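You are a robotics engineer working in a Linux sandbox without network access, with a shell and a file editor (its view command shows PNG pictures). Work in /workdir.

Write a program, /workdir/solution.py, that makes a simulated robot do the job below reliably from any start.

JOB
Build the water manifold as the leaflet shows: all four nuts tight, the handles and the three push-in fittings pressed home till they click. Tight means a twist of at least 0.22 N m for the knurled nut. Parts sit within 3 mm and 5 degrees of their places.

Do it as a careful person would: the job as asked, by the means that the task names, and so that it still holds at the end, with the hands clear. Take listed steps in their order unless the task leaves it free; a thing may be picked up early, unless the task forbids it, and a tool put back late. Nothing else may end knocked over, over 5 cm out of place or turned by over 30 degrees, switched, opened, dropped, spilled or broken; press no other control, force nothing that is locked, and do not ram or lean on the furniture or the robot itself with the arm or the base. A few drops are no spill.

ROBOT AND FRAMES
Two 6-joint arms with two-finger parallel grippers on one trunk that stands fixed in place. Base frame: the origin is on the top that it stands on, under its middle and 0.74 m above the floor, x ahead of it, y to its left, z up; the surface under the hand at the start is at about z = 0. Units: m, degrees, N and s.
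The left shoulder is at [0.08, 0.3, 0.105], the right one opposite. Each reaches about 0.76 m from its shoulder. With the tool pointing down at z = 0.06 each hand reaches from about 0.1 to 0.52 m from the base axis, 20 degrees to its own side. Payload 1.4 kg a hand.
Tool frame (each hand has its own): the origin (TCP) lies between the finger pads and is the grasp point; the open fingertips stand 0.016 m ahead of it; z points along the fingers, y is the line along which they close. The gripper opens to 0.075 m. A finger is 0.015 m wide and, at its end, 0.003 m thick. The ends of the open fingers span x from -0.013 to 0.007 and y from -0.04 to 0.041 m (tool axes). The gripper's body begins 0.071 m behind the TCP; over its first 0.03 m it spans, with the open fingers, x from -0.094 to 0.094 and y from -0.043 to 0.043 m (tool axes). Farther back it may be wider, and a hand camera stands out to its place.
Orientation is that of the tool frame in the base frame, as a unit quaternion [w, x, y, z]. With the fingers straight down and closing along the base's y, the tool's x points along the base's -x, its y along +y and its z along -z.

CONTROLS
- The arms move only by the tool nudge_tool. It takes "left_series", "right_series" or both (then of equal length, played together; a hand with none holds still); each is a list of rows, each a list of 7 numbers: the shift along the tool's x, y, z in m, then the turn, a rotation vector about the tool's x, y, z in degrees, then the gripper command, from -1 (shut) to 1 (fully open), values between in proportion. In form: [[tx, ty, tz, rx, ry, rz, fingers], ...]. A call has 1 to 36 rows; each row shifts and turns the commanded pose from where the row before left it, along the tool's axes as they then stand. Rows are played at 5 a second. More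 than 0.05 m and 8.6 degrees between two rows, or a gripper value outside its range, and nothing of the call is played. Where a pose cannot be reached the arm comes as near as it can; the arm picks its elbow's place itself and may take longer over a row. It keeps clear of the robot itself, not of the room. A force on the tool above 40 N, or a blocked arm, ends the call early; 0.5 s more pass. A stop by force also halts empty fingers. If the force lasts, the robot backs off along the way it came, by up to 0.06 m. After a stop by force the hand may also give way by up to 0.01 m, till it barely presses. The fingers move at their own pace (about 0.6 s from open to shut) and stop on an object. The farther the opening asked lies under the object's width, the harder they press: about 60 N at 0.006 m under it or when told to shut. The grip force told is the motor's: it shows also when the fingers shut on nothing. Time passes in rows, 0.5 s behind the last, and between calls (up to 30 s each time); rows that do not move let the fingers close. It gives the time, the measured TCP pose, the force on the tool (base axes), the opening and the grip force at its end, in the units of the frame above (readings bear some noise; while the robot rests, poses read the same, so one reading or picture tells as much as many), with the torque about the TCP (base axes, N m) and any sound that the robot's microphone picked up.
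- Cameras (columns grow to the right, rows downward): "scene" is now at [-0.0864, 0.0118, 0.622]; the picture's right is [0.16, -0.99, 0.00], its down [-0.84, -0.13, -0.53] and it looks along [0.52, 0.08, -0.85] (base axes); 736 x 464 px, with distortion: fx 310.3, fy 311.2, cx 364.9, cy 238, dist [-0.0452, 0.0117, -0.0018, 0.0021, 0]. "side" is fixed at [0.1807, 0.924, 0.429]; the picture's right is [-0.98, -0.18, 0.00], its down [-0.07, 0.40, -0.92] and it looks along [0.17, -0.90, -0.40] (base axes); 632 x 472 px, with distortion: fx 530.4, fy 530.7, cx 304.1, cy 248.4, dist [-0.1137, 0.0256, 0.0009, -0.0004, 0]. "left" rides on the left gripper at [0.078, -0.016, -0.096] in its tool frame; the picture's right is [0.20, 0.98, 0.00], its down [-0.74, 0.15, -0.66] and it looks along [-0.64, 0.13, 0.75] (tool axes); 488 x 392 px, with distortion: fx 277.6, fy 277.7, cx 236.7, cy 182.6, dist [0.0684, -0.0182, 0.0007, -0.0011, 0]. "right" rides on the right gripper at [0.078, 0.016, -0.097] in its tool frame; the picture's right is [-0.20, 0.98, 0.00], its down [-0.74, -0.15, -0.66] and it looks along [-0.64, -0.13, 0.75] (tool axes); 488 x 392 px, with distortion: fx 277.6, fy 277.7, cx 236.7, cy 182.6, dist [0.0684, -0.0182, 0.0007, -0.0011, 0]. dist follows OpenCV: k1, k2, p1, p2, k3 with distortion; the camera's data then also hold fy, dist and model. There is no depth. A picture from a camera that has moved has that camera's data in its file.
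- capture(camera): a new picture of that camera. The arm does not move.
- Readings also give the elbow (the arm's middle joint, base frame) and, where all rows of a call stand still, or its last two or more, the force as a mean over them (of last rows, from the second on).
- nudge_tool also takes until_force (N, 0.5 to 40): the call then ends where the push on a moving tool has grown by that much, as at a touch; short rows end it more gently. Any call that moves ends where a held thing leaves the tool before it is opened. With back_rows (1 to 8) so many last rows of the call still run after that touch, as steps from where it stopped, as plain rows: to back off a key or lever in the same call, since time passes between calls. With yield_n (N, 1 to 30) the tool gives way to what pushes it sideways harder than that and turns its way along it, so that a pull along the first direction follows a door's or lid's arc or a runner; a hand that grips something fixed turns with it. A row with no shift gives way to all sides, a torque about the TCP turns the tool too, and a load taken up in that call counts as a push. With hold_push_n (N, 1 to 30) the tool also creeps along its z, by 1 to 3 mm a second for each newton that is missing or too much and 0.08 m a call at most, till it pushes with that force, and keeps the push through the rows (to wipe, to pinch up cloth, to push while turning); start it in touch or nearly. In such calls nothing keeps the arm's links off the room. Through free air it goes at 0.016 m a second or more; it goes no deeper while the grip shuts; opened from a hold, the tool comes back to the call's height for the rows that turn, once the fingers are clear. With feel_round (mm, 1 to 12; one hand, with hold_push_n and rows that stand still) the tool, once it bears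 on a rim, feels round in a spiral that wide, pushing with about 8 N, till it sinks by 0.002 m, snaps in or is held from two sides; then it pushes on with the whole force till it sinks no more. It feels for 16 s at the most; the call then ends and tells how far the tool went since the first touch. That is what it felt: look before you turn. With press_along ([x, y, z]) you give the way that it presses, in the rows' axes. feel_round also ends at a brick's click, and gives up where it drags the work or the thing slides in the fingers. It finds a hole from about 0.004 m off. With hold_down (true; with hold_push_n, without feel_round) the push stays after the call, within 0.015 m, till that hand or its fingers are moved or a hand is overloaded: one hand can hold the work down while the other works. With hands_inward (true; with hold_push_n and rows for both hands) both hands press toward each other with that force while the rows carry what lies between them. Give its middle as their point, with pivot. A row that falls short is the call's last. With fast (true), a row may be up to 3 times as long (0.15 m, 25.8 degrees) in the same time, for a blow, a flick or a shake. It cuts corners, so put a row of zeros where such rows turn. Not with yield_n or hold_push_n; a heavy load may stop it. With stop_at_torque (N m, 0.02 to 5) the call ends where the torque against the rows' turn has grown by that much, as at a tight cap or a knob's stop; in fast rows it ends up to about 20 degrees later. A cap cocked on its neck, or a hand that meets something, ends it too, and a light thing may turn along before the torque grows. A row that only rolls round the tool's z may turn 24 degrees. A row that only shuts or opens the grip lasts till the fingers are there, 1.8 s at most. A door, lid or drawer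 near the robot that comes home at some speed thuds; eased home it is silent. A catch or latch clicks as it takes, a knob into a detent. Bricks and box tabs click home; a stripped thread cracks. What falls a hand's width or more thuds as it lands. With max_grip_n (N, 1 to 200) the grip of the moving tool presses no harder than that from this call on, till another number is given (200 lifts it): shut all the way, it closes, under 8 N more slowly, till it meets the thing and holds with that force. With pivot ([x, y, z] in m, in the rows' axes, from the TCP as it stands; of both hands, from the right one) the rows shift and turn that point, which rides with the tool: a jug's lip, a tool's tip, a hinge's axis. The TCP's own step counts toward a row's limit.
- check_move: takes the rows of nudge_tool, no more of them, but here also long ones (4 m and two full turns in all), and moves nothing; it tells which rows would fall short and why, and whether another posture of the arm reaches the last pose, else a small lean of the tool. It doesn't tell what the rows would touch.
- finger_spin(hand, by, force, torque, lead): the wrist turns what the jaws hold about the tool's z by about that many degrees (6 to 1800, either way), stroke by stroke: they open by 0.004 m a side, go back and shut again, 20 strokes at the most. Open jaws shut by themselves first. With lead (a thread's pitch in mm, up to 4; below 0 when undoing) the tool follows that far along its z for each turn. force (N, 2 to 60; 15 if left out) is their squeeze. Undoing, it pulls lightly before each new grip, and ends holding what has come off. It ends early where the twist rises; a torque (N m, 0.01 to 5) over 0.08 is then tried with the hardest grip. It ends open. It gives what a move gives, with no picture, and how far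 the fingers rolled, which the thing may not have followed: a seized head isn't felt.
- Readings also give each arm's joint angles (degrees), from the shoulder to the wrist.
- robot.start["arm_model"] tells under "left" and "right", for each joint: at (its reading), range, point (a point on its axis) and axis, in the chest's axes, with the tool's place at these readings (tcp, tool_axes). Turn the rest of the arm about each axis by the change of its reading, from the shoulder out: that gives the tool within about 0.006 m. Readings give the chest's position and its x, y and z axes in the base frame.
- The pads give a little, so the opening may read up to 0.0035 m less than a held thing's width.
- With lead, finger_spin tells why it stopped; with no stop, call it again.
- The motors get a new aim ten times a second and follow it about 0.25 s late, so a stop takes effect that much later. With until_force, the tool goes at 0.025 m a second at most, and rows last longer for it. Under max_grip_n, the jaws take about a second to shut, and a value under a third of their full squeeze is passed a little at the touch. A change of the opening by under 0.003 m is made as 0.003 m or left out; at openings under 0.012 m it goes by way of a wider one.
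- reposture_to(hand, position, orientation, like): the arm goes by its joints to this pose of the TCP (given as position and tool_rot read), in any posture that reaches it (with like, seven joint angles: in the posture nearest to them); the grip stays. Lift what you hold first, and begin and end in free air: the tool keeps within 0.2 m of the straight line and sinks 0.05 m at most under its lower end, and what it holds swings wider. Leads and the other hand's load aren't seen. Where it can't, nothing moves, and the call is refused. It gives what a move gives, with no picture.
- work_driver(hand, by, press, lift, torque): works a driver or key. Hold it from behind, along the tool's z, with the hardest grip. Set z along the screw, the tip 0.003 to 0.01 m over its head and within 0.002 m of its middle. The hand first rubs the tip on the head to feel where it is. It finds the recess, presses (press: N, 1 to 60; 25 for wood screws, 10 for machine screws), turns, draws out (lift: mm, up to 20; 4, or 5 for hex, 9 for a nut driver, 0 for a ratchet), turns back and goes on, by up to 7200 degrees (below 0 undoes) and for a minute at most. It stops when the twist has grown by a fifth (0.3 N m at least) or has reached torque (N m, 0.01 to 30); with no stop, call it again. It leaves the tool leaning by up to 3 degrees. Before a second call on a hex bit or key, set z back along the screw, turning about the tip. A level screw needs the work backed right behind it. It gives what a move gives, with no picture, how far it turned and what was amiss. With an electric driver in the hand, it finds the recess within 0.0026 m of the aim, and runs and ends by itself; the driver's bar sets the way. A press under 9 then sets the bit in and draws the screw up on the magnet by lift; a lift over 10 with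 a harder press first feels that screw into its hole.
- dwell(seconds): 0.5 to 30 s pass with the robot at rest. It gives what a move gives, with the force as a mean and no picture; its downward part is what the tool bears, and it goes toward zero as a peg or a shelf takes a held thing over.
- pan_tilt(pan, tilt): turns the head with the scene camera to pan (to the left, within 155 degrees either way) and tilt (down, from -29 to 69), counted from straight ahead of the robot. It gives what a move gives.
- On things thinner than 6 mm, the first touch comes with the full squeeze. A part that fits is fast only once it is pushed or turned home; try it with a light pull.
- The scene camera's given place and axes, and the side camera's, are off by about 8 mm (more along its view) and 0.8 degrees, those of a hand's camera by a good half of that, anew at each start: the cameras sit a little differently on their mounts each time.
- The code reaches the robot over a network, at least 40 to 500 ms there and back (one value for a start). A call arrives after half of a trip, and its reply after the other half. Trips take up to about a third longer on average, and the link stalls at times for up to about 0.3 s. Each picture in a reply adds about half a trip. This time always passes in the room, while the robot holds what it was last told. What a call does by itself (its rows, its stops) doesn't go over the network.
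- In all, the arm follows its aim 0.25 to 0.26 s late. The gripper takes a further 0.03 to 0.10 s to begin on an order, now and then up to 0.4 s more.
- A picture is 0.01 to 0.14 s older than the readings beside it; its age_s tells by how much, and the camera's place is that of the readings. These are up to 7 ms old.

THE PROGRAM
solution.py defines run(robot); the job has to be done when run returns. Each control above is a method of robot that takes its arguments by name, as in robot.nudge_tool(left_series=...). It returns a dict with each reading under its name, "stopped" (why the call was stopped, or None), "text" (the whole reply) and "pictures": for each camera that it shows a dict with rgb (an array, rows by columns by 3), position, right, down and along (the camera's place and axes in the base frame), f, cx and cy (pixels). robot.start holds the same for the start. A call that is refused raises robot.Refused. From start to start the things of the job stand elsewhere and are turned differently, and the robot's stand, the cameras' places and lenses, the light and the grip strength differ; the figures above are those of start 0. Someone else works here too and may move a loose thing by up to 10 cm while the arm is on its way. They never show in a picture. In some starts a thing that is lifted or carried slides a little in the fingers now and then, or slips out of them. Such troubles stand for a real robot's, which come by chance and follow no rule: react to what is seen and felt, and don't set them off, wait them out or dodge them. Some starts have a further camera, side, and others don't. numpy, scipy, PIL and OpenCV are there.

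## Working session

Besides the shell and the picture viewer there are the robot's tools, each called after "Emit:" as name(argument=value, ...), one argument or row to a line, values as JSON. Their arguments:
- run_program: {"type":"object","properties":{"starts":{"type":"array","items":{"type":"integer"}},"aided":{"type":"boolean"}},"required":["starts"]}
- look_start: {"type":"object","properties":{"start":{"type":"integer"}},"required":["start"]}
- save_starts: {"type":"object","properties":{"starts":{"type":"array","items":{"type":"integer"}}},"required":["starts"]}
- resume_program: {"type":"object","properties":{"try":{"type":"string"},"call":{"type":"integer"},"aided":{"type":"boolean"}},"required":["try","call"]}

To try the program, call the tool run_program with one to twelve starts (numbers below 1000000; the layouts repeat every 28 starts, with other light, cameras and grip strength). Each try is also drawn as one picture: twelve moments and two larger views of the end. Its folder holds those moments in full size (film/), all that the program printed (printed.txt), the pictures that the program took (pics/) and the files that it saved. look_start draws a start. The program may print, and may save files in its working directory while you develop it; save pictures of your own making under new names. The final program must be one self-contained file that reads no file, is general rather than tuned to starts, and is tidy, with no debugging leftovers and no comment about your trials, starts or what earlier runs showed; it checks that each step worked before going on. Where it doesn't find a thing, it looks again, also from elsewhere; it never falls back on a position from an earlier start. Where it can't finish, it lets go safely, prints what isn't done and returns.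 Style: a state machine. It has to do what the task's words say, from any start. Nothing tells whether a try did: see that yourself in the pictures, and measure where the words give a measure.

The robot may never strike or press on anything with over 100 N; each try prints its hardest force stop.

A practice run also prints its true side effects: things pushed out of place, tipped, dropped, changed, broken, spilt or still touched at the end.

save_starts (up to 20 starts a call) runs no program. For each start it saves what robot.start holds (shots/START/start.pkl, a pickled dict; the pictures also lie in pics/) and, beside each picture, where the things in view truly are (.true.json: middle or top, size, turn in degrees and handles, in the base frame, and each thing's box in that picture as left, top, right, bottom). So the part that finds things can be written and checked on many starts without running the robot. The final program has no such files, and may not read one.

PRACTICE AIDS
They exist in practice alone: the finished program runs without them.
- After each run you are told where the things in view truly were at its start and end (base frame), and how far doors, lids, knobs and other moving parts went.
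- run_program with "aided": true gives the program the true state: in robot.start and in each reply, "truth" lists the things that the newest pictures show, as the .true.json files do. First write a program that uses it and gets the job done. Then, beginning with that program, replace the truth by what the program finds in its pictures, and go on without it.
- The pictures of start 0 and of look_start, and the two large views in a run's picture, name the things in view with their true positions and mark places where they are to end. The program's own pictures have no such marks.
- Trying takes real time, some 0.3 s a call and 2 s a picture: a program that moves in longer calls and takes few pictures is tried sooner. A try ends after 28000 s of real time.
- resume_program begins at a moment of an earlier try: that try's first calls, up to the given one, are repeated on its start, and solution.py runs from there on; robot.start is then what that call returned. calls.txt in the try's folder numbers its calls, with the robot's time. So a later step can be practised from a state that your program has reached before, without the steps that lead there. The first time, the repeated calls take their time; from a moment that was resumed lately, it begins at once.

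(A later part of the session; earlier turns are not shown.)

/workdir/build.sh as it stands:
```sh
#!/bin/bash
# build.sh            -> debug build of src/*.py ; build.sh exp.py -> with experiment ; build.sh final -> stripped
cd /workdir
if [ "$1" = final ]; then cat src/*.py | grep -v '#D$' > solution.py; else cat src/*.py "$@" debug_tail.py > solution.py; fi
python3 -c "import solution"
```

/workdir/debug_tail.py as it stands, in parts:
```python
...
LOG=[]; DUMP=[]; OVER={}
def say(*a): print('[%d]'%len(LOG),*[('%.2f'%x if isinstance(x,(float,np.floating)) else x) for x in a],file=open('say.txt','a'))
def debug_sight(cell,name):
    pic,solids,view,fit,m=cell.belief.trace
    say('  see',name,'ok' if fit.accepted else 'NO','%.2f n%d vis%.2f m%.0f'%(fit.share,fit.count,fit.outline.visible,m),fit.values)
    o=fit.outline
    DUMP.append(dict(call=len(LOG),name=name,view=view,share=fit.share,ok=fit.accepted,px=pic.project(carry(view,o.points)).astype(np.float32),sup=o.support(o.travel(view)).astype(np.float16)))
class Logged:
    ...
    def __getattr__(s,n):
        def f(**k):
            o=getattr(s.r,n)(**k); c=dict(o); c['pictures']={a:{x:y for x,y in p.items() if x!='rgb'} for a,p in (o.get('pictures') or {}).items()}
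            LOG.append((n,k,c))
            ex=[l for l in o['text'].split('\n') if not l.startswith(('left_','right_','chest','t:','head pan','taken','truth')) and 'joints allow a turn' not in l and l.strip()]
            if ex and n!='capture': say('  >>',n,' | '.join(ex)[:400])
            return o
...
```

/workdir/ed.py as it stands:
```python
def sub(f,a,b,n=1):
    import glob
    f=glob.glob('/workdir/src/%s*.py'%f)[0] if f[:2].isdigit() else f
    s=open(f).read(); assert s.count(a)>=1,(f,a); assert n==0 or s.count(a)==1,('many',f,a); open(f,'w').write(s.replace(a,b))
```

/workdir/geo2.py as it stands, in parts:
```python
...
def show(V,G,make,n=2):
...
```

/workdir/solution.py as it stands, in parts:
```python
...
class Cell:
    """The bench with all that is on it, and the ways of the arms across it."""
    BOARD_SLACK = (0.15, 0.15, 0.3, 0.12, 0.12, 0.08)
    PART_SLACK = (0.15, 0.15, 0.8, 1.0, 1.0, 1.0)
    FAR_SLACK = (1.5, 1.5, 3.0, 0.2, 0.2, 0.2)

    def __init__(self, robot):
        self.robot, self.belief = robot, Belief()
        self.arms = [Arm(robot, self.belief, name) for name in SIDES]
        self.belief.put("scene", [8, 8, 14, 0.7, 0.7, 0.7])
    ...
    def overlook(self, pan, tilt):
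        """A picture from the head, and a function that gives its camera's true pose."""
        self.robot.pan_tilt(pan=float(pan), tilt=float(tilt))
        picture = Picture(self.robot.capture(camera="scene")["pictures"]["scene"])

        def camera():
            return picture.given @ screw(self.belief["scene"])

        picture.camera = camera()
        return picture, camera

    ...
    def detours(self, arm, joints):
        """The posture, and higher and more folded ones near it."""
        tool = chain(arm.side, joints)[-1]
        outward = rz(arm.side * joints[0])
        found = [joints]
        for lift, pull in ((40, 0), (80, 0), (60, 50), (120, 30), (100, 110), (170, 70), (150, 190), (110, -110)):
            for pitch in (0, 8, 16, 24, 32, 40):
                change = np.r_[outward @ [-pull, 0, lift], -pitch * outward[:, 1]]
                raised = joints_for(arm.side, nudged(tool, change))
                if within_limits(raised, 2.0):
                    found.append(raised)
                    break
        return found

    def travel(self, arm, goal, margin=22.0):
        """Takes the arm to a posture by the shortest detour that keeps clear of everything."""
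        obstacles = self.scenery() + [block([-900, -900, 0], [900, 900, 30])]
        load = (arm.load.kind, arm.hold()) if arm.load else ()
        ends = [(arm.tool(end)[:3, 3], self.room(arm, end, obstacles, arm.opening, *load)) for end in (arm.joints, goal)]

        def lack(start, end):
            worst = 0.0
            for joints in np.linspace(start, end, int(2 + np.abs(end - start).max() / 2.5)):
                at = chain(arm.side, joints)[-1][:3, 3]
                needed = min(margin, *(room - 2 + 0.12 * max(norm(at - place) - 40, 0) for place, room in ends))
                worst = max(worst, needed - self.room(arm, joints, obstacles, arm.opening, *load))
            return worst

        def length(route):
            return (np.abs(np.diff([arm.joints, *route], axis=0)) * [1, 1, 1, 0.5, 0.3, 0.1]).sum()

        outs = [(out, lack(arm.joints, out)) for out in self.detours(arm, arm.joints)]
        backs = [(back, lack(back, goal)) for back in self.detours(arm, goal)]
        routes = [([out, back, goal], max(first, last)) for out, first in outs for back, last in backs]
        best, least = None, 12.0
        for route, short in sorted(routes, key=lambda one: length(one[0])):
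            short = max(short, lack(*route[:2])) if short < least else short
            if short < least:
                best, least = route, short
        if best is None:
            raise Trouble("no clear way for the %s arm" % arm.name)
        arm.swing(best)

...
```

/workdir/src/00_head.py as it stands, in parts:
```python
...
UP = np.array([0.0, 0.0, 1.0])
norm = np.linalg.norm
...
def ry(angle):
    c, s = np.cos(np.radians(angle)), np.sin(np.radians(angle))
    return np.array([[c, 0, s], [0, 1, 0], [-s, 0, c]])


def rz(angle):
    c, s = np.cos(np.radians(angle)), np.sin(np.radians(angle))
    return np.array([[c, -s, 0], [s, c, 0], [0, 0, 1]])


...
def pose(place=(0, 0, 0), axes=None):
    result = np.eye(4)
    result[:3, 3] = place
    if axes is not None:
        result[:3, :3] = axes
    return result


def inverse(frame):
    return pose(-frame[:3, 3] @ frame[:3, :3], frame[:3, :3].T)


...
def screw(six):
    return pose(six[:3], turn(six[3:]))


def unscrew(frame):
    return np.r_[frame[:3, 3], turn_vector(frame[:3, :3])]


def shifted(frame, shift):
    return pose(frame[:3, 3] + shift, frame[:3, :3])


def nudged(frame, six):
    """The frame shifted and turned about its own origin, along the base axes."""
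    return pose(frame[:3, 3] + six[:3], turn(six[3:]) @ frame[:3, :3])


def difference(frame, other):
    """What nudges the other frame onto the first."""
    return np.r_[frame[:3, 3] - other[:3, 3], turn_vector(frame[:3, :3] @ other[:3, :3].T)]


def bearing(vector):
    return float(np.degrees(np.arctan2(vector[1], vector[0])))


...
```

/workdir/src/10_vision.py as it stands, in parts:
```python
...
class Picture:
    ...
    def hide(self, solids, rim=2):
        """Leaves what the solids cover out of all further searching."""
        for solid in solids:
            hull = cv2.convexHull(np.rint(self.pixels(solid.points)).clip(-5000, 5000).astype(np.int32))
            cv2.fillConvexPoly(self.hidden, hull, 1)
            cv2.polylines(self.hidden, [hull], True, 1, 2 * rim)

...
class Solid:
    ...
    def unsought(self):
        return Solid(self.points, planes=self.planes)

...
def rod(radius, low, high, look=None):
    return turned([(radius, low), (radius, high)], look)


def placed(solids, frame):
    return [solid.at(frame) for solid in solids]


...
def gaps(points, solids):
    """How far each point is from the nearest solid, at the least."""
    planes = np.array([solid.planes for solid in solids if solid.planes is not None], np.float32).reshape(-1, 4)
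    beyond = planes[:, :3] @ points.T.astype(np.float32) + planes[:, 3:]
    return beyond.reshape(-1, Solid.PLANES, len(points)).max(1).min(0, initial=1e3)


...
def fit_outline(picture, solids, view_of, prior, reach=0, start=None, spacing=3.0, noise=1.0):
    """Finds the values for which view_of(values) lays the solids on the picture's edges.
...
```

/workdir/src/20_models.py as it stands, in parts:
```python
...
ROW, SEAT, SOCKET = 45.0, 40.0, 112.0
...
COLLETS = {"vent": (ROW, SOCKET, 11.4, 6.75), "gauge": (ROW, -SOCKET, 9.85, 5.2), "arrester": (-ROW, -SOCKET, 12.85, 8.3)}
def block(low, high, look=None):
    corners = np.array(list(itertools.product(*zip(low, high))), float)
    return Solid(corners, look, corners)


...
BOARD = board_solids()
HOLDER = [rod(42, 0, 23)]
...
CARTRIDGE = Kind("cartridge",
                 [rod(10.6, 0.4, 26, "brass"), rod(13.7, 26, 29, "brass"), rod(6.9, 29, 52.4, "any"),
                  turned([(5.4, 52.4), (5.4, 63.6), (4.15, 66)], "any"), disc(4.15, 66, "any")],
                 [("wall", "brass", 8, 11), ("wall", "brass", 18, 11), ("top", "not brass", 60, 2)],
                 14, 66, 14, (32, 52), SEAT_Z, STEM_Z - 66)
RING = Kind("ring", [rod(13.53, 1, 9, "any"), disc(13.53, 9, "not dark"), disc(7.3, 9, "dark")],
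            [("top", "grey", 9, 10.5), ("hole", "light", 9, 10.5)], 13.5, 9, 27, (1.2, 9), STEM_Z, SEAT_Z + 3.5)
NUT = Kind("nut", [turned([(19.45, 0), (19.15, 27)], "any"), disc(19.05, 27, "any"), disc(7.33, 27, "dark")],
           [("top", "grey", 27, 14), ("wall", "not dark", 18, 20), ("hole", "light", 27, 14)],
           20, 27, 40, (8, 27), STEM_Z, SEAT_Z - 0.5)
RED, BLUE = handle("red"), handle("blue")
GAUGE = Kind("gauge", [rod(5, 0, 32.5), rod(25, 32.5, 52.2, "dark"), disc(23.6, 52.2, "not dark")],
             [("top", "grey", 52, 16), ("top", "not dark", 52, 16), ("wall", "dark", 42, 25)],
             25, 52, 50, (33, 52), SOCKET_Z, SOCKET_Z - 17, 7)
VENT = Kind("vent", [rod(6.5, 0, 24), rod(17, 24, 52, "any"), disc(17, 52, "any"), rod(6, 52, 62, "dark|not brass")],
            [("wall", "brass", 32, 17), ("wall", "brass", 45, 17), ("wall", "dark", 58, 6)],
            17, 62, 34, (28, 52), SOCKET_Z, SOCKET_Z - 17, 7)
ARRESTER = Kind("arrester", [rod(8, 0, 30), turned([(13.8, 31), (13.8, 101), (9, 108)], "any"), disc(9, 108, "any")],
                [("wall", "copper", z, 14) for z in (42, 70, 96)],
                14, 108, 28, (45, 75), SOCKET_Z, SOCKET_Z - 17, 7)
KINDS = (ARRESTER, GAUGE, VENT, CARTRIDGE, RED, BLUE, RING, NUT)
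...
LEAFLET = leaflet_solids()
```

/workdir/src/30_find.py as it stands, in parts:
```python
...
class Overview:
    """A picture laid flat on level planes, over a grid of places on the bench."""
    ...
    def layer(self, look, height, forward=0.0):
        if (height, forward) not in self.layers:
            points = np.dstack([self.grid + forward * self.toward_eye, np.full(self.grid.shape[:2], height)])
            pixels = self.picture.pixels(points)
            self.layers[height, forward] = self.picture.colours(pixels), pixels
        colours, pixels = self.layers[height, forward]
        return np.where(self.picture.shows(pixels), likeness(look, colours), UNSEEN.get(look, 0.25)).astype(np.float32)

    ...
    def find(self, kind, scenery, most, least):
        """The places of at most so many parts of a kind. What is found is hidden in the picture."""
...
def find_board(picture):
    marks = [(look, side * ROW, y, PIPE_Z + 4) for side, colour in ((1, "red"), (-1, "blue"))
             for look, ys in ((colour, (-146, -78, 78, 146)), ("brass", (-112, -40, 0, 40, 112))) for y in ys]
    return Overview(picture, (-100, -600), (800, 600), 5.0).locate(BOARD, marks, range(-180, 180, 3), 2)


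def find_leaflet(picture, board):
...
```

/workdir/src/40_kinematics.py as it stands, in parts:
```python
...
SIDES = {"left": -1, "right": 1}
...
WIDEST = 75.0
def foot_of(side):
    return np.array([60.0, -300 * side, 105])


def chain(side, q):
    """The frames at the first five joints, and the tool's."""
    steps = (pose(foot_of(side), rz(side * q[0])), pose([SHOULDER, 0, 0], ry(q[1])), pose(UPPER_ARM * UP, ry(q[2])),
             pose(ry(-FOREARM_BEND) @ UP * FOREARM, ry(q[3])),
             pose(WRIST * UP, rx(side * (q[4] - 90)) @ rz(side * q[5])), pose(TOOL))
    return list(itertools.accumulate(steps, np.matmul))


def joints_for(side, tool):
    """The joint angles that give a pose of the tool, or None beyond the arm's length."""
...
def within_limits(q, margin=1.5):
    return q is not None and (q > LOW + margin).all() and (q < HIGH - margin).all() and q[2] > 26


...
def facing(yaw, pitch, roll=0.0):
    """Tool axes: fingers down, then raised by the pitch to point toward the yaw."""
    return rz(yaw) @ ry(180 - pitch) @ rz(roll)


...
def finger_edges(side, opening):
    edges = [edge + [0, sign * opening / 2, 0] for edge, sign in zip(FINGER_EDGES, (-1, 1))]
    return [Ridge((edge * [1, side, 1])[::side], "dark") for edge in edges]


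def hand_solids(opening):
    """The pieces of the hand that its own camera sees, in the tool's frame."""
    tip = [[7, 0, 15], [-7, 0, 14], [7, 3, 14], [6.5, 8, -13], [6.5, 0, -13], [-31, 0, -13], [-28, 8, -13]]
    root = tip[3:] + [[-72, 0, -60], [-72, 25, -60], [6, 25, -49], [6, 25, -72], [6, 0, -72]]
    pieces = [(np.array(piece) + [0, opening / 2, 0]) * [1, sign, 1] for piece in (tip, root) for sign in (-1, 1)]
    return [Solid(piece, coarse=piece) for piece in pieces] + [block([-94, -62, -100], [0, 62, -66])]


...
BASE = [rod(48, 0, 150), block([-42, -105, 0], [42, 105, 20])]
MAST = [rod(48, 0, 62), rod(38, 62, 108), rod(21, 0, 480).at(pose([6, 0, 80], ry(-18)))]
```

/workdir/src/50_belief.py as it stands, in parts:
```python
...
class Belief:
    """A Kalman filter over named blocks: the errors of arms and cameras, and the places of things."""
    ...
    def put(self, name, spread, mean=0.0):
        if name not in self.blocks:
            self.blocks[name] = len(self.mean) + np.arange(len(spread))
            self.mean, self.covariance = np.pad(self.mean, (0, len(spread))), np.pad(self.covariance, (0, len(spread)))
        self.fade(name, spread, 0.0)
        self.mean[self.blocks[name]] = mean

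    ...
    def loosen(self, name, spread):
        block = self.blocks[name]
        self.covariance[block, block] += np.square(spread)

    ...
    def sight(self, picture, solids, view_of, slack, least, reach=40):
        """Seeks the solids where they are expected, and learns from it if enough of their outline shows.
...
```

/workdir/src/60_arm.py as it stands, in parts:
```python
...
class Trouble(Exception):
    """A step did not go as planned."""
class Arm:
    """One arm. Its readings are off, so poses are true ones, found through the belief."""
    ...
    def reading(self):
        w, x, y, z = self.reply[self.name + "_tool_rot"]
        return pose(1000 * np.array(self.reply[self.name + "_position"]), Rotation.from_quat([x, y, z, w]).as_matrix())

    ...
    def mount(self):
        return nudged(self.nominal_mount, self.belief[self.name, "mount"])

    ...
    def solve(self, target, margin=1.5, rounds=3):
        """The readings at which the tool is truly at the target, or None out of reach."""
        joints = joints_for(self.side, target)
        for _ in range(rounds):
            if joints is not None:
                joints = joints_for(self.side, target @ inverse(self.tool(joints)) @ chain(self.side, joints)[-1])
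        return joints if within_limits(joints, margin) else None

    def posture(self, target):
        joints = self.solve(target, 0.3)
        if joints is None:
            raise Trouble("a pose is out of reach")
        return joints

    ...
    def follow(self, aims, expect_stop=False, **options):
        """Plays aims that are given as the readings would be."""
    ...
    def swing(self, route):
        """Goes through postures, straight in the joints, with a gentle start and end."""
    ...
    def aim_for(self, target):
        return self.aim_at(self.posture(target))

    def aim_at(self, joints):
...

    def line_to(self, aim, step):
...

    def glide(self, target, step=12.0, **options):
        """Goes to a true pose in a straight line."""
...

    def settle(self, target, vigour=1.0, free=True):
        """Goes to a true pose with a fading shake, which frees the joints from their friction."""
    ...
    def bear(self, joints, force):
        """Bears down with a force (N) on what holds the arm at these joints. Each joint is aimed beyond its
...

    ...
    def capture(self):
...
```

```bash
cd /workdir && cat > src/70_cell.py <<'E'
# ---------------------------------------------------------------------------- the work place

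@dataclass(eq=False)
class Part:
    kind: Kind
    home: np.ndarray = None     # its pose on the board, once it is there


@dataclass(eq=False)
class Slot:
    """A place on the board that takes one part."""
    kind: Kind
    x: float
    y: float
    part: Part = None
    done: bool = False
    troubles: int = 0

    def __str__(self):
        return "%s (%s pipe, %s)" % (self.kind.name, "hot" if self.x > 0 else "cold", "left" if self.y > 0 else "right")


def build_order():
    seats = [(x, y) for x in (ROW, -ROW) for y in (SEAT, -SEAT)]
    slots = [Slot(kind, x, y) for kind in (CARTRIDGE, RING, NUT) for x, y in seats]
    slots += [Slot(RED if x > 0 else BLUE, x, y) for x, y in seats]
    return slots + [Slot(kind, *COLLETS[kind.name][:2]) for kind in (VENT, GAUGE, ARRESTER)]


class Cell:
    """The bench with all that is on it, and the ways of the arms across it."""
    BOARD_SLACK = (0.15, 0.15, 0.3, 0.12, 0.12, 0.08)
    PART_SLACK = (0.15, 0.15, 0.8, 1.0, 1.0, 1.0)
    FAR_SLACK = (1.5, 1.5, 3.0, 0.2, 0.2, 0.2)

    def __init__(self, robot):
        self.robot, self.belief = robot, Belief()
        self.arms = [Arm(robot, self.belief, name) for name in SIDES]
        self.belief.put("scene", [8, 8, 14, 0.7, 0.7, 0.7])
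        self.slots = build_order()
        self.parts, self.holders, self.leaflet = [], {}, []
        self.misses = []        # kinds and places where a close look showed no such part
        self.bench = None       # the latest overview from the head

    # -- where things are

    def board(self):
        return on_bench(self.belief["board"])

    def frame(self, part):
        if part.home is not None:
            return self.board() @ part.home
        return pose(self.belief[part])

    def place(self, part):
        return self.frame(part)[:3, 3]

    def above(self, slot, height):
        return carry(self.board(), [slot.x, slot.y, height])

    def standing(self):
        return [part for part in self.parts if all(part is not arm.load for arm in self.arms)]

    def loose(self, kind=None):
        return [part for part in self.standing() if part.home is None and kind in (None, part.kind)]

    def missing(self, kind):
        return sum(slot.kind is kind for slot in self.slots) - sum(part.kind is kind for part in self.parts)

    def scenery(self, without=()):
        solids = MAST + self.leaflet + (placed(BOARD, self.board()) if "board" in self.belief.blocks else [])
        solids += self.arms[0].base + self.arms[1].base if without is None else []
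        for part in self.standing():
            if part not in without:
                solids += placed(part.kind.solids, self.frame(part))
        return [solid.unsought() for solid in solids if solid.planes is not None]

    def obstacles(self, arm, without=()):
        """What an arm has to keep clear of while the other one is parked."""
        other = pose(foot_of(-arm.side) * [1, 1, 0])
        holders = [solid for place in self.holders.values() for solid in placed(HOLDER, pose([*place[:2], 0]))]
        return self.scenery(without) + holders + placed(BASE + [rod(60, 0, 420)], other)

    # -- seeing

    def sight_part(self, picture, camera, part, slack=PART_SLACK, least=0.45):
        others = placed(self.scenery([part]), inverse(self.frame(part)))
        fit = self.belief.sight(picture, part.kind.solids + others, lambda: inverse(camera()) @ self.frame(part),
                                slack, least)
        debug_sight(self, part.kind.name)  #D
        picture.camera = camera()
        if part.kind.rest and fit.accepted:
            self.holders[part.kind] = self.place(part)
        return fit

    def sight_board(self, picture, camera, slack=BOARD_SLACK):
        fitted = [solid.unsought() for part in self.standing() if part.home is not None
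                  for solid in placed(part.kind.solids, part.home)]
        fit = self.belief.sight(picture, BOARD + fitted, lambda: inverse(camera()) @ self.board(), slack, 0.48, 60)
        debug_sight(self, "board")  #D
        picture.camera = camera()
        return fit

    def sight_fingers(self, arm, picture):
        fit = self.belief.sight(picture, finger_edges(arm.side, arm.opening), lambda: inverse(arm.mount()),
                                (0.3, 0.3, 0.3, 0.1, 0.1, 0.1), 0.3, 24)
        debug_sight(self, "fingers")  #D
        return fit

    def sight_load(self, arm, picture):
        """Finds how the load sits in the fingers, also if it has slid."""
        solids = arm.load.kind.solids + placed(hand_solids(arm.opening), inverse(arm.hold()))
        slide = np.array([3.0, 0.4, 3.0, 1.0, 7.0, 0.1])
        wide = fit_outline(picture, solids, lambda v: inverse(arm.mount()) @ screw(v) @ arm.hold(),
                           np.diag(slide ** 2), reach=24, spacing=2.0)
        say('  wide', wide.share, wide.values)  #D
        if wide.share > 0.45 and norm(wide.values[[0, 2, 4]] / slide[[0, 2, 4]]) > 0.7:
            arm.take(arm.load, screw(wide.values) @ arm.hold(), slide)
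        self.belief.loosen((arm.name, "hold"), [0.4, 0.1, 0.3, 0.3, 0.8, 0])
        fit = self.belief.sight(picture, solids, lambda: inverse(arm.mount()) @ arm.hold(),
                                (0.1, 0.1, 0.5, 0.4, 0.4, 0.4), 0.4, 20)
        debug_sight(self, "load")  #D
        return fit

    def sight_fitted(self, picture, part):
        """How a part on the board stands off its home: a shift and a turn, or None if it does not show."""
        view, frame = inverse(picture.camera), self.frame(part)
        solids = part.kind.solids + placed(self.scenery([part]), inverse(frame))
        fit = fit_outline(picture, solids, lambda v: view @ nudged(frame, v),
                          np.diag([0.5, 0.5, 4, 1.5, 1.5, 0.1]) ** 2, reach=18, spacing=2.0)
        say('  fitted', part.kind.name, fit.share, fit.values, frame[2, 3] + fit.values[2])  #D
        return fit.values if fit.share > 0.42 else None

    def hide_hand(self, arm, picture):
        picture.camera = arm.mount()
        picture.hide(hand_solids(arm.opening) + (placed(arm.load.kind.solids, arm.hold()) if arm.load else []))
        picture.camera = arm.camera()
        return picture

    def look(self, arm):
        return self.hide_hand(arm, arm.capture())

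    def look_at_board(self, arm):
        """A picture from the hand, which is then known relative to the board and to its load."""
        picture = arm.capture()
        if arm.load and not self.sight_load(arm, picture).accepted:
            raise Trouble("the %s does not show in the fingers" % arm.load.kind.name)
        self.hide_hand(arm, picture)
        for drift in ([0.3, 0.3, 0.1], [4, 4, 1.4]):
            self.belief.loosen("board", drift)
            if self.sight_board(picture, arm.camera).accepted:
                return picture
        raise Trouble("the board is not where it was")

    def overlook(self, pan, tilt):
        """A picture from the head, and a function that gives its camera's true pose."""
        self.robot.pan_tilt(pan=float(pan), tilt=float(tilt))
        picture = Picture(self.robot.capture(camera="scene")["pictures"]["scene"])

        def camera():
            return picture.given @ screw(self.belief["scene"])

        picture.camera = camera()
        return picture, camera

    def locate_board(self, picture, camera):
        """Finds the board and the leaflet in a picture from the head. Tells whether both are known."""
        if "board" not in self.belief.blocks or not self.sight_board(picture, camera, self.FAR_SLACK).accepted:
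            found = find_board(picture)
            if found is None:
                return False
            self.belief.put("board", [15, 15, 2], found)
            self.sight_board(picture, camera, self.FAR_SLACK)
        found = find_leaflet(picture, self.belief["board"])
        if found is not None:
            self.leaflet = placed(LEAFLET, on_bench(found))
        return bool(self.leaflet)

    def review(self, picture, camera, parts, slack):
        """Checks loose parts against a picture and forgets those that are gone. Gives those that show."""
        seen = []
        for part in parts:
            fit = self.sight_part(picture, camera, part, slack)
            if fit.accepted:
                seen.append(part)
            elif fit.outline.visible > 0.55:
                self.forget(part)
        return seen

    def forget(self, part):
        say('  forget', part.kind.name, self.place(part))  #D
        self.misses.append((part.kind, self.place(part)[:2]))
        self.parts.remove(part)

    def discover(self, view, camera, slack):
        """Adds the missing parts that an overview shows."""
        picture = view.picture
        picture.hide(placed(BOARD, self.board()), 1)
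        for part in self.standing():
            picture.hide(placed(part.kind.solids, self.frame(part)), 1)
        for kind in KINDS:
            if self.missing(kind) > 0:
                hidden = picture.hidden.copy()
                places = view.find(kind, self.scenery(), self.missing(kind), 0.45)
                hidden, picture.hidden = picture.hidden, hidden
                for place in places:
                    part = Part(kind)
                    self.parts.append(part)
                    self.belief.put(part, [12, 12, 2 if kind.rest else 0], [*place, kind.rest])
                    self.sight_part(picture, camera, part, slack, 0.3)
                    say('  found', kind.name, self.place(part))  #D
                picture.hidden = hidden

    def discover_near(self, arm, picture, place):
        self.discover(Overview(picture, place[:2] - 170, place[:2] + 170, 2.0), arm.camera, self.PART_SLACK)

    # -- going

    def detours(self, arm, joints):
        """The posture, and higher and more folded ones near it."""
        ways = ((40, 0), (80, 0), (60, 50), (120, 30), (100, 110), (170, 70), (150, 190), (110, -110))
        return [joints] + [raised for way in ways if (raised := arm.raised(joints, *way)) is not None]

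    def travel(self, arm, goal, margin=22.0):
        """Takes the arm to a posture by the shortest detour that keeps clear of everything."""
        obstacles = self.obstacles(arm) + [block([-900, -900, 0], [900, 900, 30])]
        opening = max(arm.opening, arm.jaws)
        ends = [(chain(arm.side, end)[-1][:3, 3], arm.room(end, obstacles, opening, arm.load))
                for end in (arm.joints, goal)]

        def lack(start, end):
            worst = 0.0
            for joints in np.linspace(start, end, int(2 + np.abs(end - start).max() / 2.5)):
                at = chain(arm.side, joints)[-1][:3, 3]
                needed = min(margin, *(room - 2 + 0.12 * max(norm(at - place) - 40, 0) for place, room in ends))
                worst = max(worst, needed - arm.room(joints, obstacles, opening, arm.load))
            return worst

        def length(route):
            return (np.abs(np.diff([arm.joints, *route], axis=0)) * [1, 1, 1, 0.5, 0.3, 0.1]).sum()

        outs = [(out, lack(arm.joints, out)) for out in self.detours(arm, arm.joints)]
        backs = [(back, lack(back, goal)) for back in self.detours(arm, goal)]
        routes = [([out, back, goal], max(first, last)) for out, first in outs for back, last in backs]
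        best, least = None, 12.0
        for route, short in sorted(routes, key=lambda one: length(one[0])):
            short = max(short, lack(*route[:2])) if short < least else short
            if short < least:
                best, least = route, short
        if best is None:
            raise Trouble("no clear way for the %s arm" % arm.name)
        if least > 0: say('  travel lack', least, [e[1] for e in ends])  #D
        arm.swing(best)

    def park(self, arm):
        parked = joints_for(arm.side, pose([60, -550 * arm.side, 200], facing(-90 * arm.side, 15)))
        if np.abs(arm.joints - parked).max() > 3:
            self.travel(arm, parked)

    def go(self, arm, target):
        """Takes a hand to a pose in free air, with the other arm out of the way."""
        for other in self.arms:
            if other is not arm:
                self.park(other)
        self.travel(arm, arm.posture(target))


E
cat > src/75_plan.py <<'E'
# ---------------------------------------------------------------------------- planning

@dataclass
class Errand:
    """Which arm takes which part to a slot, or to a stopover from where it can get there."""
    cost: float = np.inf
    arm: Arm = None
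    pitch: float = None
    part: Part = None
    slot: Slot = None
    stopover: np.ndarray = None


class Planner:
    PITCHES = (10, 15, 20, 25, 30)
    STEEP_PITCHES = (35, 40, 44, 48)
    DETOUR_COST = 14.0

    def __init__(self, cell):
        self.cell = cell

    @staticmethod
    def stance(arm, poses_for, place, opening, obstacles):
        """What it costs at best to work at a place, and the heading for that."""
        best = (np.inf, None)
        for swivel in (0, 12, -12, 25, -25, 40, -40, 55, -55, 70, -70, 85, -85, 100, -100):
            cost, yaw = 1.5 * abs(swivel / 90) ** 1.5, arm.heading(place) + swivel
            if cost >= best[0]:
                break
            room = np.inf
            for tool in poses_for(pose(place, rz(yaw))):
                joints = arm.solve(tool, 2.0, 1) if room > 2 else None
                room = 0 if joints is None else min(room, arm.room(joints, obstacles, opening))
            if room > 2:
                best = min(best, (cost + 60 / room ** 1.5, yaw), key=lambda one: one[0])
        return best

    def on_bench(self, arm, part, hold, place):
        kind = part.kind
        return self.stance(arm, lambda frame: [kind.over(frame @ inverse(hold), share) for share in (1, 0, 0.4)],
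                           place, kind.width + 16, self.cell.obstacles(arm, [part]))

    def on_board(self, arm, slot, hold):
        cell, kind = self.cell, slot.kind
        stack = [other.part for other in cell.slots if (other.x, other.y) == (slot.x, slot.y)]
        rises = (kind.entry - kind.home + 10, 3, 14)
        return self.stance(arm, lambda frame: [shifted(frame, UP * rise) @ inverse(hold) for rise in rises],
                           cell.above(slot, kind.home), kind.width + 10, cell.obstacles(arm, stack))

    def free_places(self, part):
        """Places near the board where the head saw bare bench and nothing stands now."""
        cell = self.cell
        bare = cv2.blur(cell.bench.layer("wood", 0), (int(80 / cell.bench.cell),) * 2)[::12, ::12] > 0.85
        places = np.c_[cell.bench.grid[::12, ::12][bare], np.zeros(bare.sum())]
        places = places[(norm(places - cell.board()[:3, 3], axis=1) < 330) & (places[:, 0] > 60)]
        solids = cell.obstacles(cell.arms[0], [part]) + cell.arms[0].base
        return places[gaps(places + 10 * UP, solids) > 50]

    def errand(self, slots):
        """The next errand for open slots of one kind: the cheapest of the best pairing of parts and slots."""
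        cell, kind = self.cell, slots[0].kind
        grips = [(arm, pitch) for arm in cell.arms for pitch in self.PITCHES]
        putting = np.array([[self.on_board(arm, slot, kind.hold(pitch))[0] + ((pitch - 10) / 10) ** 2
                             for slot in slots] for arm, pitch in grips])

        def costs_from(part, place):
            taking = [self.on_bench(arm, part, kind.hold(pitch), place)[0] if np.isfinite(costs).any() else np.inf
                      for (arm, pitch), costs in zip(grips, putting)]
            return putting + np.array(taking)[:, None]

        parts = cell.loose(kind)
        costs = np.array([costs_from(part, cell.place(part)) for part in parts])
        table = np.minimum(costs.min(1), self.DETOUR_COST)
        say('  table', table.tolist() and table)  #D
        row, column = min(zip(*linear_sum_assignment(table)), key=lambda pair: table[pair])
        grip = costs[row, :, column].argmin()
        errands = [Errand(costs[row, grip, column], *grips[grip], parts[row], slots[column])]
        if errands[0].cost >= self.DETOUR_COST and not kind.rest:
            errands += self.ferries(parts[row], slots[column], lambda place: costs_from(parts[row], place)[:, column])
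        best = min(errands, key=lambda errand: errand.cost)
        if not np.isfinite(best.cost):
            raise Trouble("no arm can bring a %s to its place" % kind.name)
        return best

    def ferries(self, part, slot, costs_from):
        """Errands that set a part down where it is better to take from."""
        cell, start = self.cell, self.cell.place(part)
        ways = [(self.on_bench(arm, part, part.kind.hold(pitch), start)[0] + pitch / 4, arm, pitch)
                for arm in cell.arms for pitch in self.PITCHES + self.STEEP_PITCHES]
        nearest = min(cell.arms, key=lambda arm: norm(foot_of(arm.side) - cell.above(slot, 0)))
        places = sorted(self.free_places(part), key=lambda place: abs(norm(place - foot_of(nearest.side)) - 350)
                        + 0.25 * norm(place - start))
        errands = []
        for cost, arm, pitch in sorted(ways, key=lambda way: way[0])[:4]:
            for place in places if np.isfinite(cost) else ():
                there = self.on_bench(arm, part, part.kind.hold(pitch), place)[0] if len(errands) < 5 else np.inf
                there += costs_from(place).min() if there < 3 else np.inf
                if there < self.DETOUR_COST:
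                    errands.append(Errand(there, arm, pitch, part, slot, place))
        return errands

    def viewpoint(self, arm, point, distance, swivel=0.0, roll=0.0):
        """A free pose from which the hand's camera has the point in clear view, or None."""
        obstacles = self.cell.obstacles(arm) + [block([-900, -900, 0], [900, 900, 60])]
        for pitch in range(10, 46, 5):
            axes = facing(arm.heading(point) + swivel, pitch, roll)
            tool = pose(point - axes @ (np.array([78, 0, -96]) + distance * ry(-28)[:, 2]), axes)
            joints = arm.solve(tool, 3.0, 1)
            if joints is not None and arm.room(joints, obstacles, WIDEST) > 28:
                return tool
        return None


E
cat > src/80_job.py <<'E'
# ---------------------------------------------------------------------------- the job

class Job:
    """The state machine. Each state does one step, checks it, and returns the next state."""
    PATIENCE = 7                    # troubles over one slot before the job is given up
    PRESSES = (10, 18, 26, 32)      # N, tried in turn until a part clicks

    def __init__(self, robot):
        self.robot = robot
        self.cell = Cell(robot)
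        self.planner = Planner(self.cell)
        self.arm = self.cell.arms[0]
        self.slot = self.cell.slots[0]
        self.errand = Errand()
        self.yaw = 0.0              # heading of the hand where it now works
        self.calibrated = []

    def run(self):
        state = self.survey
        while state:
            say('STATE', state.__name__, self.arm.name, self.slot, 't', max(arm.reply['t'] for arm in self.cell.arms))  #D
            try:
                state = state()
            except (Trouble, self.robot.Refused) as trouble:
                print("%s, %s: %s" % (self.slot, state.__name__, trouble))
                say('TROUBLE', trouble)  #D
                self.slot.troubles += 1
                state = self.recover if self.slot.troubles <= self.PATIENCE else self.give_up

    # -- getting to know the place

    def survey(self):
        """Looks the bench over from the head, with the arms out of the way."""
        cell = self.cell
        for arm in cell.arms:
            cell.park(arm)
        located = False
        for pan, tilt in ((-3, 58), (-35, 52), (35, 56), (0, 40), (0, 69)):
            picture, camera = cell.overlook(pan, tilt)
            if cell.locate_board(picture, camera):
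                view = Overview(picture, (-150, -650), (820, 650), 3.0)
                cell.review(picture, camera, cell.loose(), cell.FAR_SLACK)
                cell.discover(view, camera, cell.FAR_SLACK)
                cell.bench, located = cell.bench if located else view, True
                if cell.missing(self.slot.kind) <= 0:
                    break
        if not located:
            raise Trouble("the manifold is not in sight")
        return self.calibrate

    def calibrate(self):
        """Learns each arm's errors from its camera's pictures of its own fingers and of the board."""
        cell = self.cell
        for arm in cell.arms:
            if arm in self.calibrated:
                continue
            self.arm, good = arm, 0
            views = ((280, 0, 0, 75), (250, -20, 25, 50), (240, 20, -30, 30), (230, 0, 0, 60), (260, -30, 0, 40))
            for distance, swivel, roll, jaws in views:
                tool = self.planner.viewpoint(arm, carry(cell.board(), [0, 0, 50]), distance, swivel * arm.side, roll)
                if tool is not None and good < 3:
                    arm.jaws = jaws
                    cell.go(arm, tool)
                    picture = arm.capture()
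                    cell.sight_fingers(arm, picture)
                    good += cell.sight_board(cell.hide_hand(arm, picture), arm.camera).accepted
            say(arm.name, *[cell.belief[arm.name, k] for k in ('offsets', 'sag', 'stand', 'mount')], cell.belief['board'])  #D
            if good < 2:
                raise Trouble("the %s hand's camera does not show the board" % arm.name)
            self.calibrated.append(arm)
        return self.choose

    def comb(self):
        """Seeks a part that the head does not see with the hands' cameras, from the likeliest place outward."""
        cell, kind = self.cell, self.slot.kind
        hints = [place for missed, place in cell.misses if missed is kind]
        hints = hints or [cell.belief[part][:2] for part in cell.parts if part.kind is kind] or [cell.board()[:2, 3]]
        grid = np.array(list(itertools.product(range(-560, 561, 140), range(-560, 561, 140), [0]))) + [*hints[-1], 0]
        local = carry(inverse(cell.board()), grid)
        grid = grid[(local[:, 0] > -260) & (local[:, 0] < 380) & (np.abs(local[:, 1]) < 580)]
        for point in sorted(grid, key=lambda point: norm(point[:2] - hints[-1])):
            arms = sorted(cell.arms, key=lambda arm: abs(norm(point - foot_of(arm.side)) - 380))
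            for arm, swivel in itertools.product(arms, (0, 50, -50)):
                tool = self.planner.viewpoint(arm, point, 270, swivel)
                if tool is not None:
                    self.arm, arm.jaws = arm, WIDEST
                    cell.go(arm, tool)
                    cell.discover_near(arm, cell.look(arm), point)
                    break
            if cell.loose(kind):
                return self.choose
        self.slot.troubles += 2
        raise Trouble("no %s is in sight" % kind.name)

    def choose(self):
        if self.arm.load:
            return self.carry
        waiting = [slot for slot in self.cell.slots if not slot.done]
        if not waiting:
            return self.finish
        waiting = [slot for slot in waiting if slot.kind is waiting[0].kind]
        self.slot = max(waiting, key=lambda slot: slot.part is not None)
        if self.slot.part:
            return self.revisit
        if not self.cell.loose(self.slot.kind):
            return self.comb
        self.errand = self.planner.errand(waiting)
        self.arm, self.slot = self.errand.arm, self.errand.slot
        say('errand', self.errand.cost, self.arm.name, self.errand.pitch, self.cell.place(self.errand.part), self.slot, self.errand.stopover)  #D
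        return self.approach

    # -- taking a part

    def grasp_pose(self, share):
        """The tool round the errand's part, or a share of the way up to where it is clear of it."""
        part = self.errand.part
        tool = pose(self.cell.place(part), rz(self.yaw)) @ inverse(part.kind.hold(self.errand.pitch))
        return part.kind.over(tool, share)

    def part_shows(self):
        """Checks the errand's part and its neighbours in the hand's picture."""
        cell, arm, part = self.cell, self.arm, self.errand.part
        picture, place = cell.look(arm), cell.place(part)
        shows = bool(cell.review(picture, arm.camera, [part], cell.PART_SLACK))
        if not shows and part in cell.parts:
            cell.forget(part)
        if not shows:
            cell.discover_near(arm, picture, place)
        return shows

    def approach(self):
        cell, arm, part = self.cell, self.arm, self.errand.part
        _, self.yaw = self.planner.on_bench(arm, part, part.kind.hold(self.errand.pitch), cell.place(part))
        arm.jaws = WIDEST
        cell.go(arm, self.grasp_pose(1))
        if self.part_shows():
            return self.grasp
        return self.survey if cell.missing(part.kind) > 0 else self.choose

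    def grasp(self):
        cell, arm, part = self.cell, self.arm, self.errand.part
        arm.jaws = part.kind.width + 16
        arm.settle(self.grasp_pose(1), 0.7)
        arm.glide(self.grasp_pose(0.2), 6)
        if not self.part_shows():
            raise Trouble("the part is gone from under the hand")
        for vigour in (0.3, 0.4, 0.5):
            arm.settle(self.grasp_pose(0), vigour)
            error = unscrew(inverse(arm.tool()) @ self.grasp_pose(0))
            say('  grasp err', error)  #D
            if (np.abs(error[:3]) < [1.2, 2.0, 2.0]).all():
                break
        hold = inverse(arm.tool()) @ pose(cell.place(part), rz(self.yaw))
        hold[1, 3] = 0
        arm.set_jaws(0, max_grip_n=200)
        arm.take(part, hold)
        st(arm, 'gripped')  #D
        arm.check_load()
        arm.glide(part.kind.over(arm.tool(), 1), 5)
        arm.check_load()
        return self.carry

    # -- putting it in its place

    def carry(self):
        cell, arm = self.cell, self.arm
        if self.errand.stopover is not None:
            return self.set_down
        _, self.yaw = self.planner.on_board(arm, self.slot, arm.hold())
        if self.yaw is None:
            return self.set_down
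        cell.go(arm, self.slot_pose(self.slot.kind.entry + 10))
        arm.check_load()
        return self.align

    def slot_pose(self, height):
        """The tool when its load stands upright over the slot, with its lower end at this height."""
        return pose(self.cell.above(self.slot, height), rz(self.yaw)) @ inverse(self.arm.hold())

    def align(self):
        arm, entry = self.arm, self.slot.kind.entry
        for attempt in range(7):
            height = entry + (5 if attempt else 10)
            arm.settle(self.slot_pose(height), 0.6 if attempt else 1.0)
            arm.check_load()
            self.cell.look_at_board(arm)
            error = (arm.tool() @ arm.hold())[:2, 3] - self.cell.above(self.slot, 0)[:2]
            say('  align', error, 'hold', unscrew(arm.hold() @ inverse(self.slot.kind.hold(self.errand.pitch)))); tru(self.cell, arm)  #D
            if attempt and norm(error) < 0.5 + 0.1 * attempt:
                return self.insert
        raise Trouble("the hand does not come to rest over the place")

    def insert(self):
        """Lowers the part into its guide and on to its seat, with a shake where it sticks."""
        arm, kind = self.arm, self.slot.kind
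        for height in (kind.entry - 8, kind.home - 3):
            arm.glide(self.slot_pose(height), 2)
            st(arm, 'down %.0f' % height)  #D
            for vigour in (0.5, 1.0):
                if arm.load_height() > max(height, kind.home) + 3.5:
                    arm.settle(self.slot_pose(height), vigour, free=False)
                    st(arm, 'shaken')  #D
            arm.check_load()
            if arm.load_height() > max(height, kind.home) + 4.5:
                raise Trouble("the part does not go down")
        return self.press if kind.clicks else self.release

    def press(self):
        arm, joints = self.arm, self.arm.joints
        for force in self.PRESSES:
            arm.bear(joints, force)
            st(arm, 'pressed %d' % force); tru(self.cell, arm)  #D
            if "snap" in arm.sounds:
                break
        arm.bear(joints, 0)
        st(arm, 'eased')  #D
        if "snap" not in arm.sounds:
            raise Trouble("the part does not click")
        return self.release

    def release(self):
        arm, slot = self.arm, self.slot
        arm.relax()
        slot.part, arm.load = arm.load, None
        slot.part.home = pose([slot.x, slot.y, slot.kind.home])
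        arm.set_jaws(slot.kind.width + 12)
        arm.withdraw(slot.kind.clearance)
        arm.set_jaws(WIDEST)
        return self.inspect

    def revisit(self):
        """Takes a hand back to where it can see the slot."""
        point = self.cell.above(self.slot, self.slot.kind.home + 20)
        for arm in sorted(self.cell.arms, key=lambda arm: norm(foot_of(arm.side) - point)):
            for distance in (190, 220, 250):
                tool = self.planner.viewpoint(arm, point, distance)
                if tool is not None:
                    self.arm, arm.jaws = arm, WIDEST
                    self.cell.go(arm, tool)
                    return self.inspect
        raise Trouble("no hand can get a view of the place")

    def inspect(self):
        cell, slot = self.cell, self.slot
        offset = cell.sight_fitted(cell.look_at_board(self.arm), slot.part)
        tru(cell, at=cell.place(slot.part))  #D
        if offset is None:
            cell.forget(slot.part)
            slot.part = None
            raise Trouble("the part is not in its place")
        if slot.kind is NUT:
            return self.tighten
        slot.done = True
        return self.choose

    def set_down(self):
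        """Stands the load on a free place of the bench."""
        cell, arm, part = self.cell, self.arm, self.arm.load
        near = arm.tool()[:3, 3] if self.errand.stopover is None else self.errand.stopover
        cell.sight_load(arm, arm.capture())
        for place in sorted(self.planner.free_places(part), key=lambda place: norm(place - near)):
            cost, yaw = self.planner.on_bench(arm, part, arm.hold(), place)
            if cost < 4:
                break
        else:
            raise Trouble("there is no free place in reach")
        tool = pose(place, rz(yaw)) @ inverse(arm.hold())
        cell.go(arm, part.kind.over(tool, 1))
        arm.settle(shifted(tool, 10 * UP), 0.7)
        arm.glide(shifted(tool, -4 * UP), 2)
        arm.check_load()
        st(arm, 'set down')  #D
        arm.relax()
        cell.belief.put(part, [2, 2, 0], (arm.tool() @ arm.hold())[:3, 3] * [1, 1, 0])
        arm.load = None
        arm.set_jaws(part.kind.width + 16)
        arm.glide(part.kind.over(tool, 1), 5)
        return self.choose

    def tighten(self):
        self.slot.done = True
        return self.choose

    # -- troubles, and the end

    def recover(self):
        """Gets the hand into free air and finds out anew how things stand."""
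        arm = self.arm
        arm.relax()
        if arm.load and not arm.holds():
            self.cell.belief.put(arm.load, [0, 0, 0], arm.tool()[:3, 3])
            self.cell.forget(arm.load)
            arm.load = None
        if not arm.load:
            arm.set_jaws(max(arm.jaws, arm.opening + 12))
        arm.withdraw(45)
        return self.survey

    def give_up(self):
        for step in (self.recover, self.set_down, self.finish):
            try:
                if step != self.set_down or self.arm.load:
                    step()
            except (Trouble, self.robot.Refused) as trouble:
                print("while letting go: %s" % trouble)
        print("Not done: " + ", ".join(str(slot) for slot in self.cell.slots if not slot.done))

    def finish(self):
        for arm in self.cell.arms:
            self.cell.park(arm)


def run(robot):
    Job(robot).run()
E
python3 - <<'E'
from ed import sub
sub('00','from scipy.spatial import','from scipy.optimize import linear_sum_assignment\nfrom scipy.spatial import')
sub('00','import dataclass, field','import dataclass')
sub('70','''        solids += self.arms[0].base + self.arms[1].base if without is None else []\n''','')
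sub('20','''    def balls(self):''','''    @property
    def clicks(self):
        return bool(self.rest) or self.name.endswith("handle")

    @property
    def clearance(self):
        """How far the fingers have to rise from their grip to be clear of it."""
        return max(self.height - self.band[0] + 12, 32)

    def over(self, tool, share):
        """The tool drawn back from its grip by a share of the clearance; straight up where there is a holder."""
        way = UP if self.rest else tool[:3, 2] / tool[2, 2]
        return shifted(tool, way * share * self.clearance)

    def balls(self):''')
sub('60','''        self.load, self.nominal_hold = None, None
''','''        self.load, self.nominal_hold = None, None
        self.sounds = ""            # what was heard since the load was taken
''')
sub('60','''    def room(self''','''    def take(self, part, hold, spread=(1, 1, 0.8, 1.5, 1.5, 0.1)):
        self.load, self.nominal_hold, self.sounds = part, hold, ""
        self.belief.put((self.name, "hold"), spread)

    def holds(self):
        return -4.5 < self.opening - self.load.kind.width < 2.5

    def check_load(self):
        if not self.holds():
            raise Trouble("the fingers, %.0f mm apart, do not hold the %s" % (self.opening, self.load.kind.name))

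    def load_height(self):
        return (self.tool() @ self.hold())[2, 3]

    def room(self''')
sub('60','''    def heading(self''','''    def raised(self, joints, lift, pull=0.0):
        """A posture so much higher and nearer, with the fingers pitched up as far as that needs, or None."""
        outward = rz(self.side * joints[0])
        for pitch in range(0, 41, 4):
            change = np.r_[outward @ [-pull, 0, lift], -pitch * outward[:, 1]]
            found = joints_for(self.side, nudged(chain(self.side, joints)[-1], change))
            if within_limits(found, 1.0):
                return found
        return None

    def heading(self''')
sub('60','''        self.reply, before = reply, self.joints
''','''        self.reply, before = reply, self.joints
        self.sounds += "".join(line for line in reply["text"].splitlines() if line.startswith("heard"))
''')
sub('60','''    def set_jaws(self''','''    def relax(self):
        """Brings the aim to where the tool is, so that it presses on nothing."""
        for _ in range(3):
            if norm(difference(self.reading(), self.aim)) > 3:
                self.follow(self.line_to(self.aim_at(self.joints), 6.0), expect_stop=True)

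    def withdraw(self, height):
        joints = self.raised(self.joints, height + 4)
        if joints is not None:
            self.follow(self.line_to(self.aim_at(joints), 5.0))

    def set_jaws(self''')
sub('60','''        return [nudged(self.aim, way * (row + 1) / count) for row in range(count)]
''','''        line = [nudged(self.aim, way * (row + 1) / count) for row in range(count)]
        return [self.aim_at(joints_for(self.side, aim)) for aim in line]
''')
E
cat >> debug_tail.py <<'E'
def st(arm,tag):
    r=arm.reply; low=(arm.tool()@arm.hold()) if arm.load else arm.tool()
    say(' ',tag,'low',low[:3,3],'tilt',np.degrees(low[:2,2]),'lag',difference(arm.reading(),arm.aim),'F',r[arm.name+'_ft_force'],'T',r[arm.name+'_torque'],'open',arm.opening,r[arm.name+'_grip_force'])
def tru(c,arm=None,at=None,only=''):
    if at is None: at=arm.tool()[:3,3]
    for t in LOG[-1][2].get('truth') or []:
        p=1e3*np.array(t.get('centre',t.get('top')))
        if norm(p[:2]-at[:2])<30 and only in t['name']: say('     truth',t['name'],p,'yaw',t.get('yaw'),'tilt',t.get('tilt'),t.get('foot_top_z'))
E
cat > e3.py <<'E'
_order=build_order
def build_order():
    S=_order(); return [s for s in S if (s.x,s.y)==(ROW,SEAT) or s.kind.rest]
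_missing=Cell.missing
Cell.missing=lambda self,kind: sum(s.kind is kind for s in _order())-sum(p.kind is kind for p in self.parts)
def tighten(self):
    cell,slot=self.cell,self.slot; best=(-1e9,)
    stack=[o.part for o in cell.slots if (o.x,o.y)==(slot.x,slot.y)]
    def G(arm,pitch,sw,z): at=cell.above(slot,z); return pose(at,rz(arm.heading(at)+sw))@inverse(NUT.hold(pitch))
    for arm in cell.arms:
        obs=cell.obstacles(arm,stack)
        for pitch in (0,4,8,12,16,20,24):
            def ok(sw):
                q=arm.solve(G(arm,pitch,sw,NUT.home),2.5,1); return q is not None and arm.room(q,obs,58)>4
            if not ok(0): continue
            ends=[max([0]+list(itertools.takewhile(lambda s:ok(s*k),range(10,111,10))))*k for k in(1,-1)]
            best=max(best,(ends[0]-ends[1]-3*pitch,arm,pitch,ends),key=lambda b:b[0])
    _,arm,pitch,(a,b)=best; say('strokes',arm.name,pitch,a,b); self.arm=arm; z=NUT.home
    arm.jaws=WIDEST; cell.go(arm,arm.tool(arm.raised(arm.posture(G(arm,pitch,0,z)),36))); cell.look_at_board(arm)
    arm.jaws=58; arm.settle(arm.tool(arm.raised(arm.posture(G(arm,pitch,0,z)),28)),.6); arm.glide(G(arm,pitch,0,z),5); cell.look_at_board(arm)
    def arc(s0,s1,z,step=8,**k):
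        return arm.follow([arm.aim_for(G(arm,pitch,s,z)) for s in np.linspace(s0,s1,int(abs(s1-s0)/step)+2)[1:]],**k)
    arc(0,a,z)
    for k in range(16):
        arm.settle(G(arm,pitch,a,z),.4)
        if k==0: cell.look_at_board(arm); arm.settle(G(arm,pitch,a,z),.4)
        arm.set_jaws(0,max_grip_n=20); st(arm,'grip'); tru(cell,arm,only='nut'); s=a
        for s1 in np.linspace(a,b,3)[1:]:
            arc(s,s1,z-3,6,expect_stop=True,stop_at_torque=.3); s=s1; st(arm,'turn %.0f'%s); tru(cell,arm,only='nut')
            if arm.reply['stopped']: break
        if arm.reply['stopped']: break
        arm.set_jaws(58); arc(b,a,z)
    arm.set_jaws(58); s=(bearing(-arm.tool()[:3,0])-arm.heading(cell.above(slot,0))+180)%360-180; arc(s,40,z); arm.settle(G(arm,pitch,40,z),.4)
    cell.sight_fitted(cell.look_at_board(arm),slot.part); arm.settle(G(arm,pitch,40,z),.4); s=40
    for grip,n in((8,7),(16,7),(200,22)):
        arm.set_jaws(0,max_grip_n=grip); st(arm,'grip %d'%grip)
        for k in range(n):
            arc(s,s-2,z,expect_stop=True); s-=2; st(arm,'more %.0f'%s); tru(cell,arm,only='nut')
            if abs(arm.reply[arm.name+'_torque'][2])>2: break
    arm.relax(); arm.set_jaws(58); arc(s,0,z); arm.withdraw(36); arm.set_jaws(75)
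    off=cell.sight_fitted(cell.look_at_board(arm),slot.part); slot.part.home[2,3]+=0 if off is None else off[2]
    slot.done=True
    return self.choose
Job.tighten=tighten
E
./build.sh e3.py
```

```text
(no output)
```

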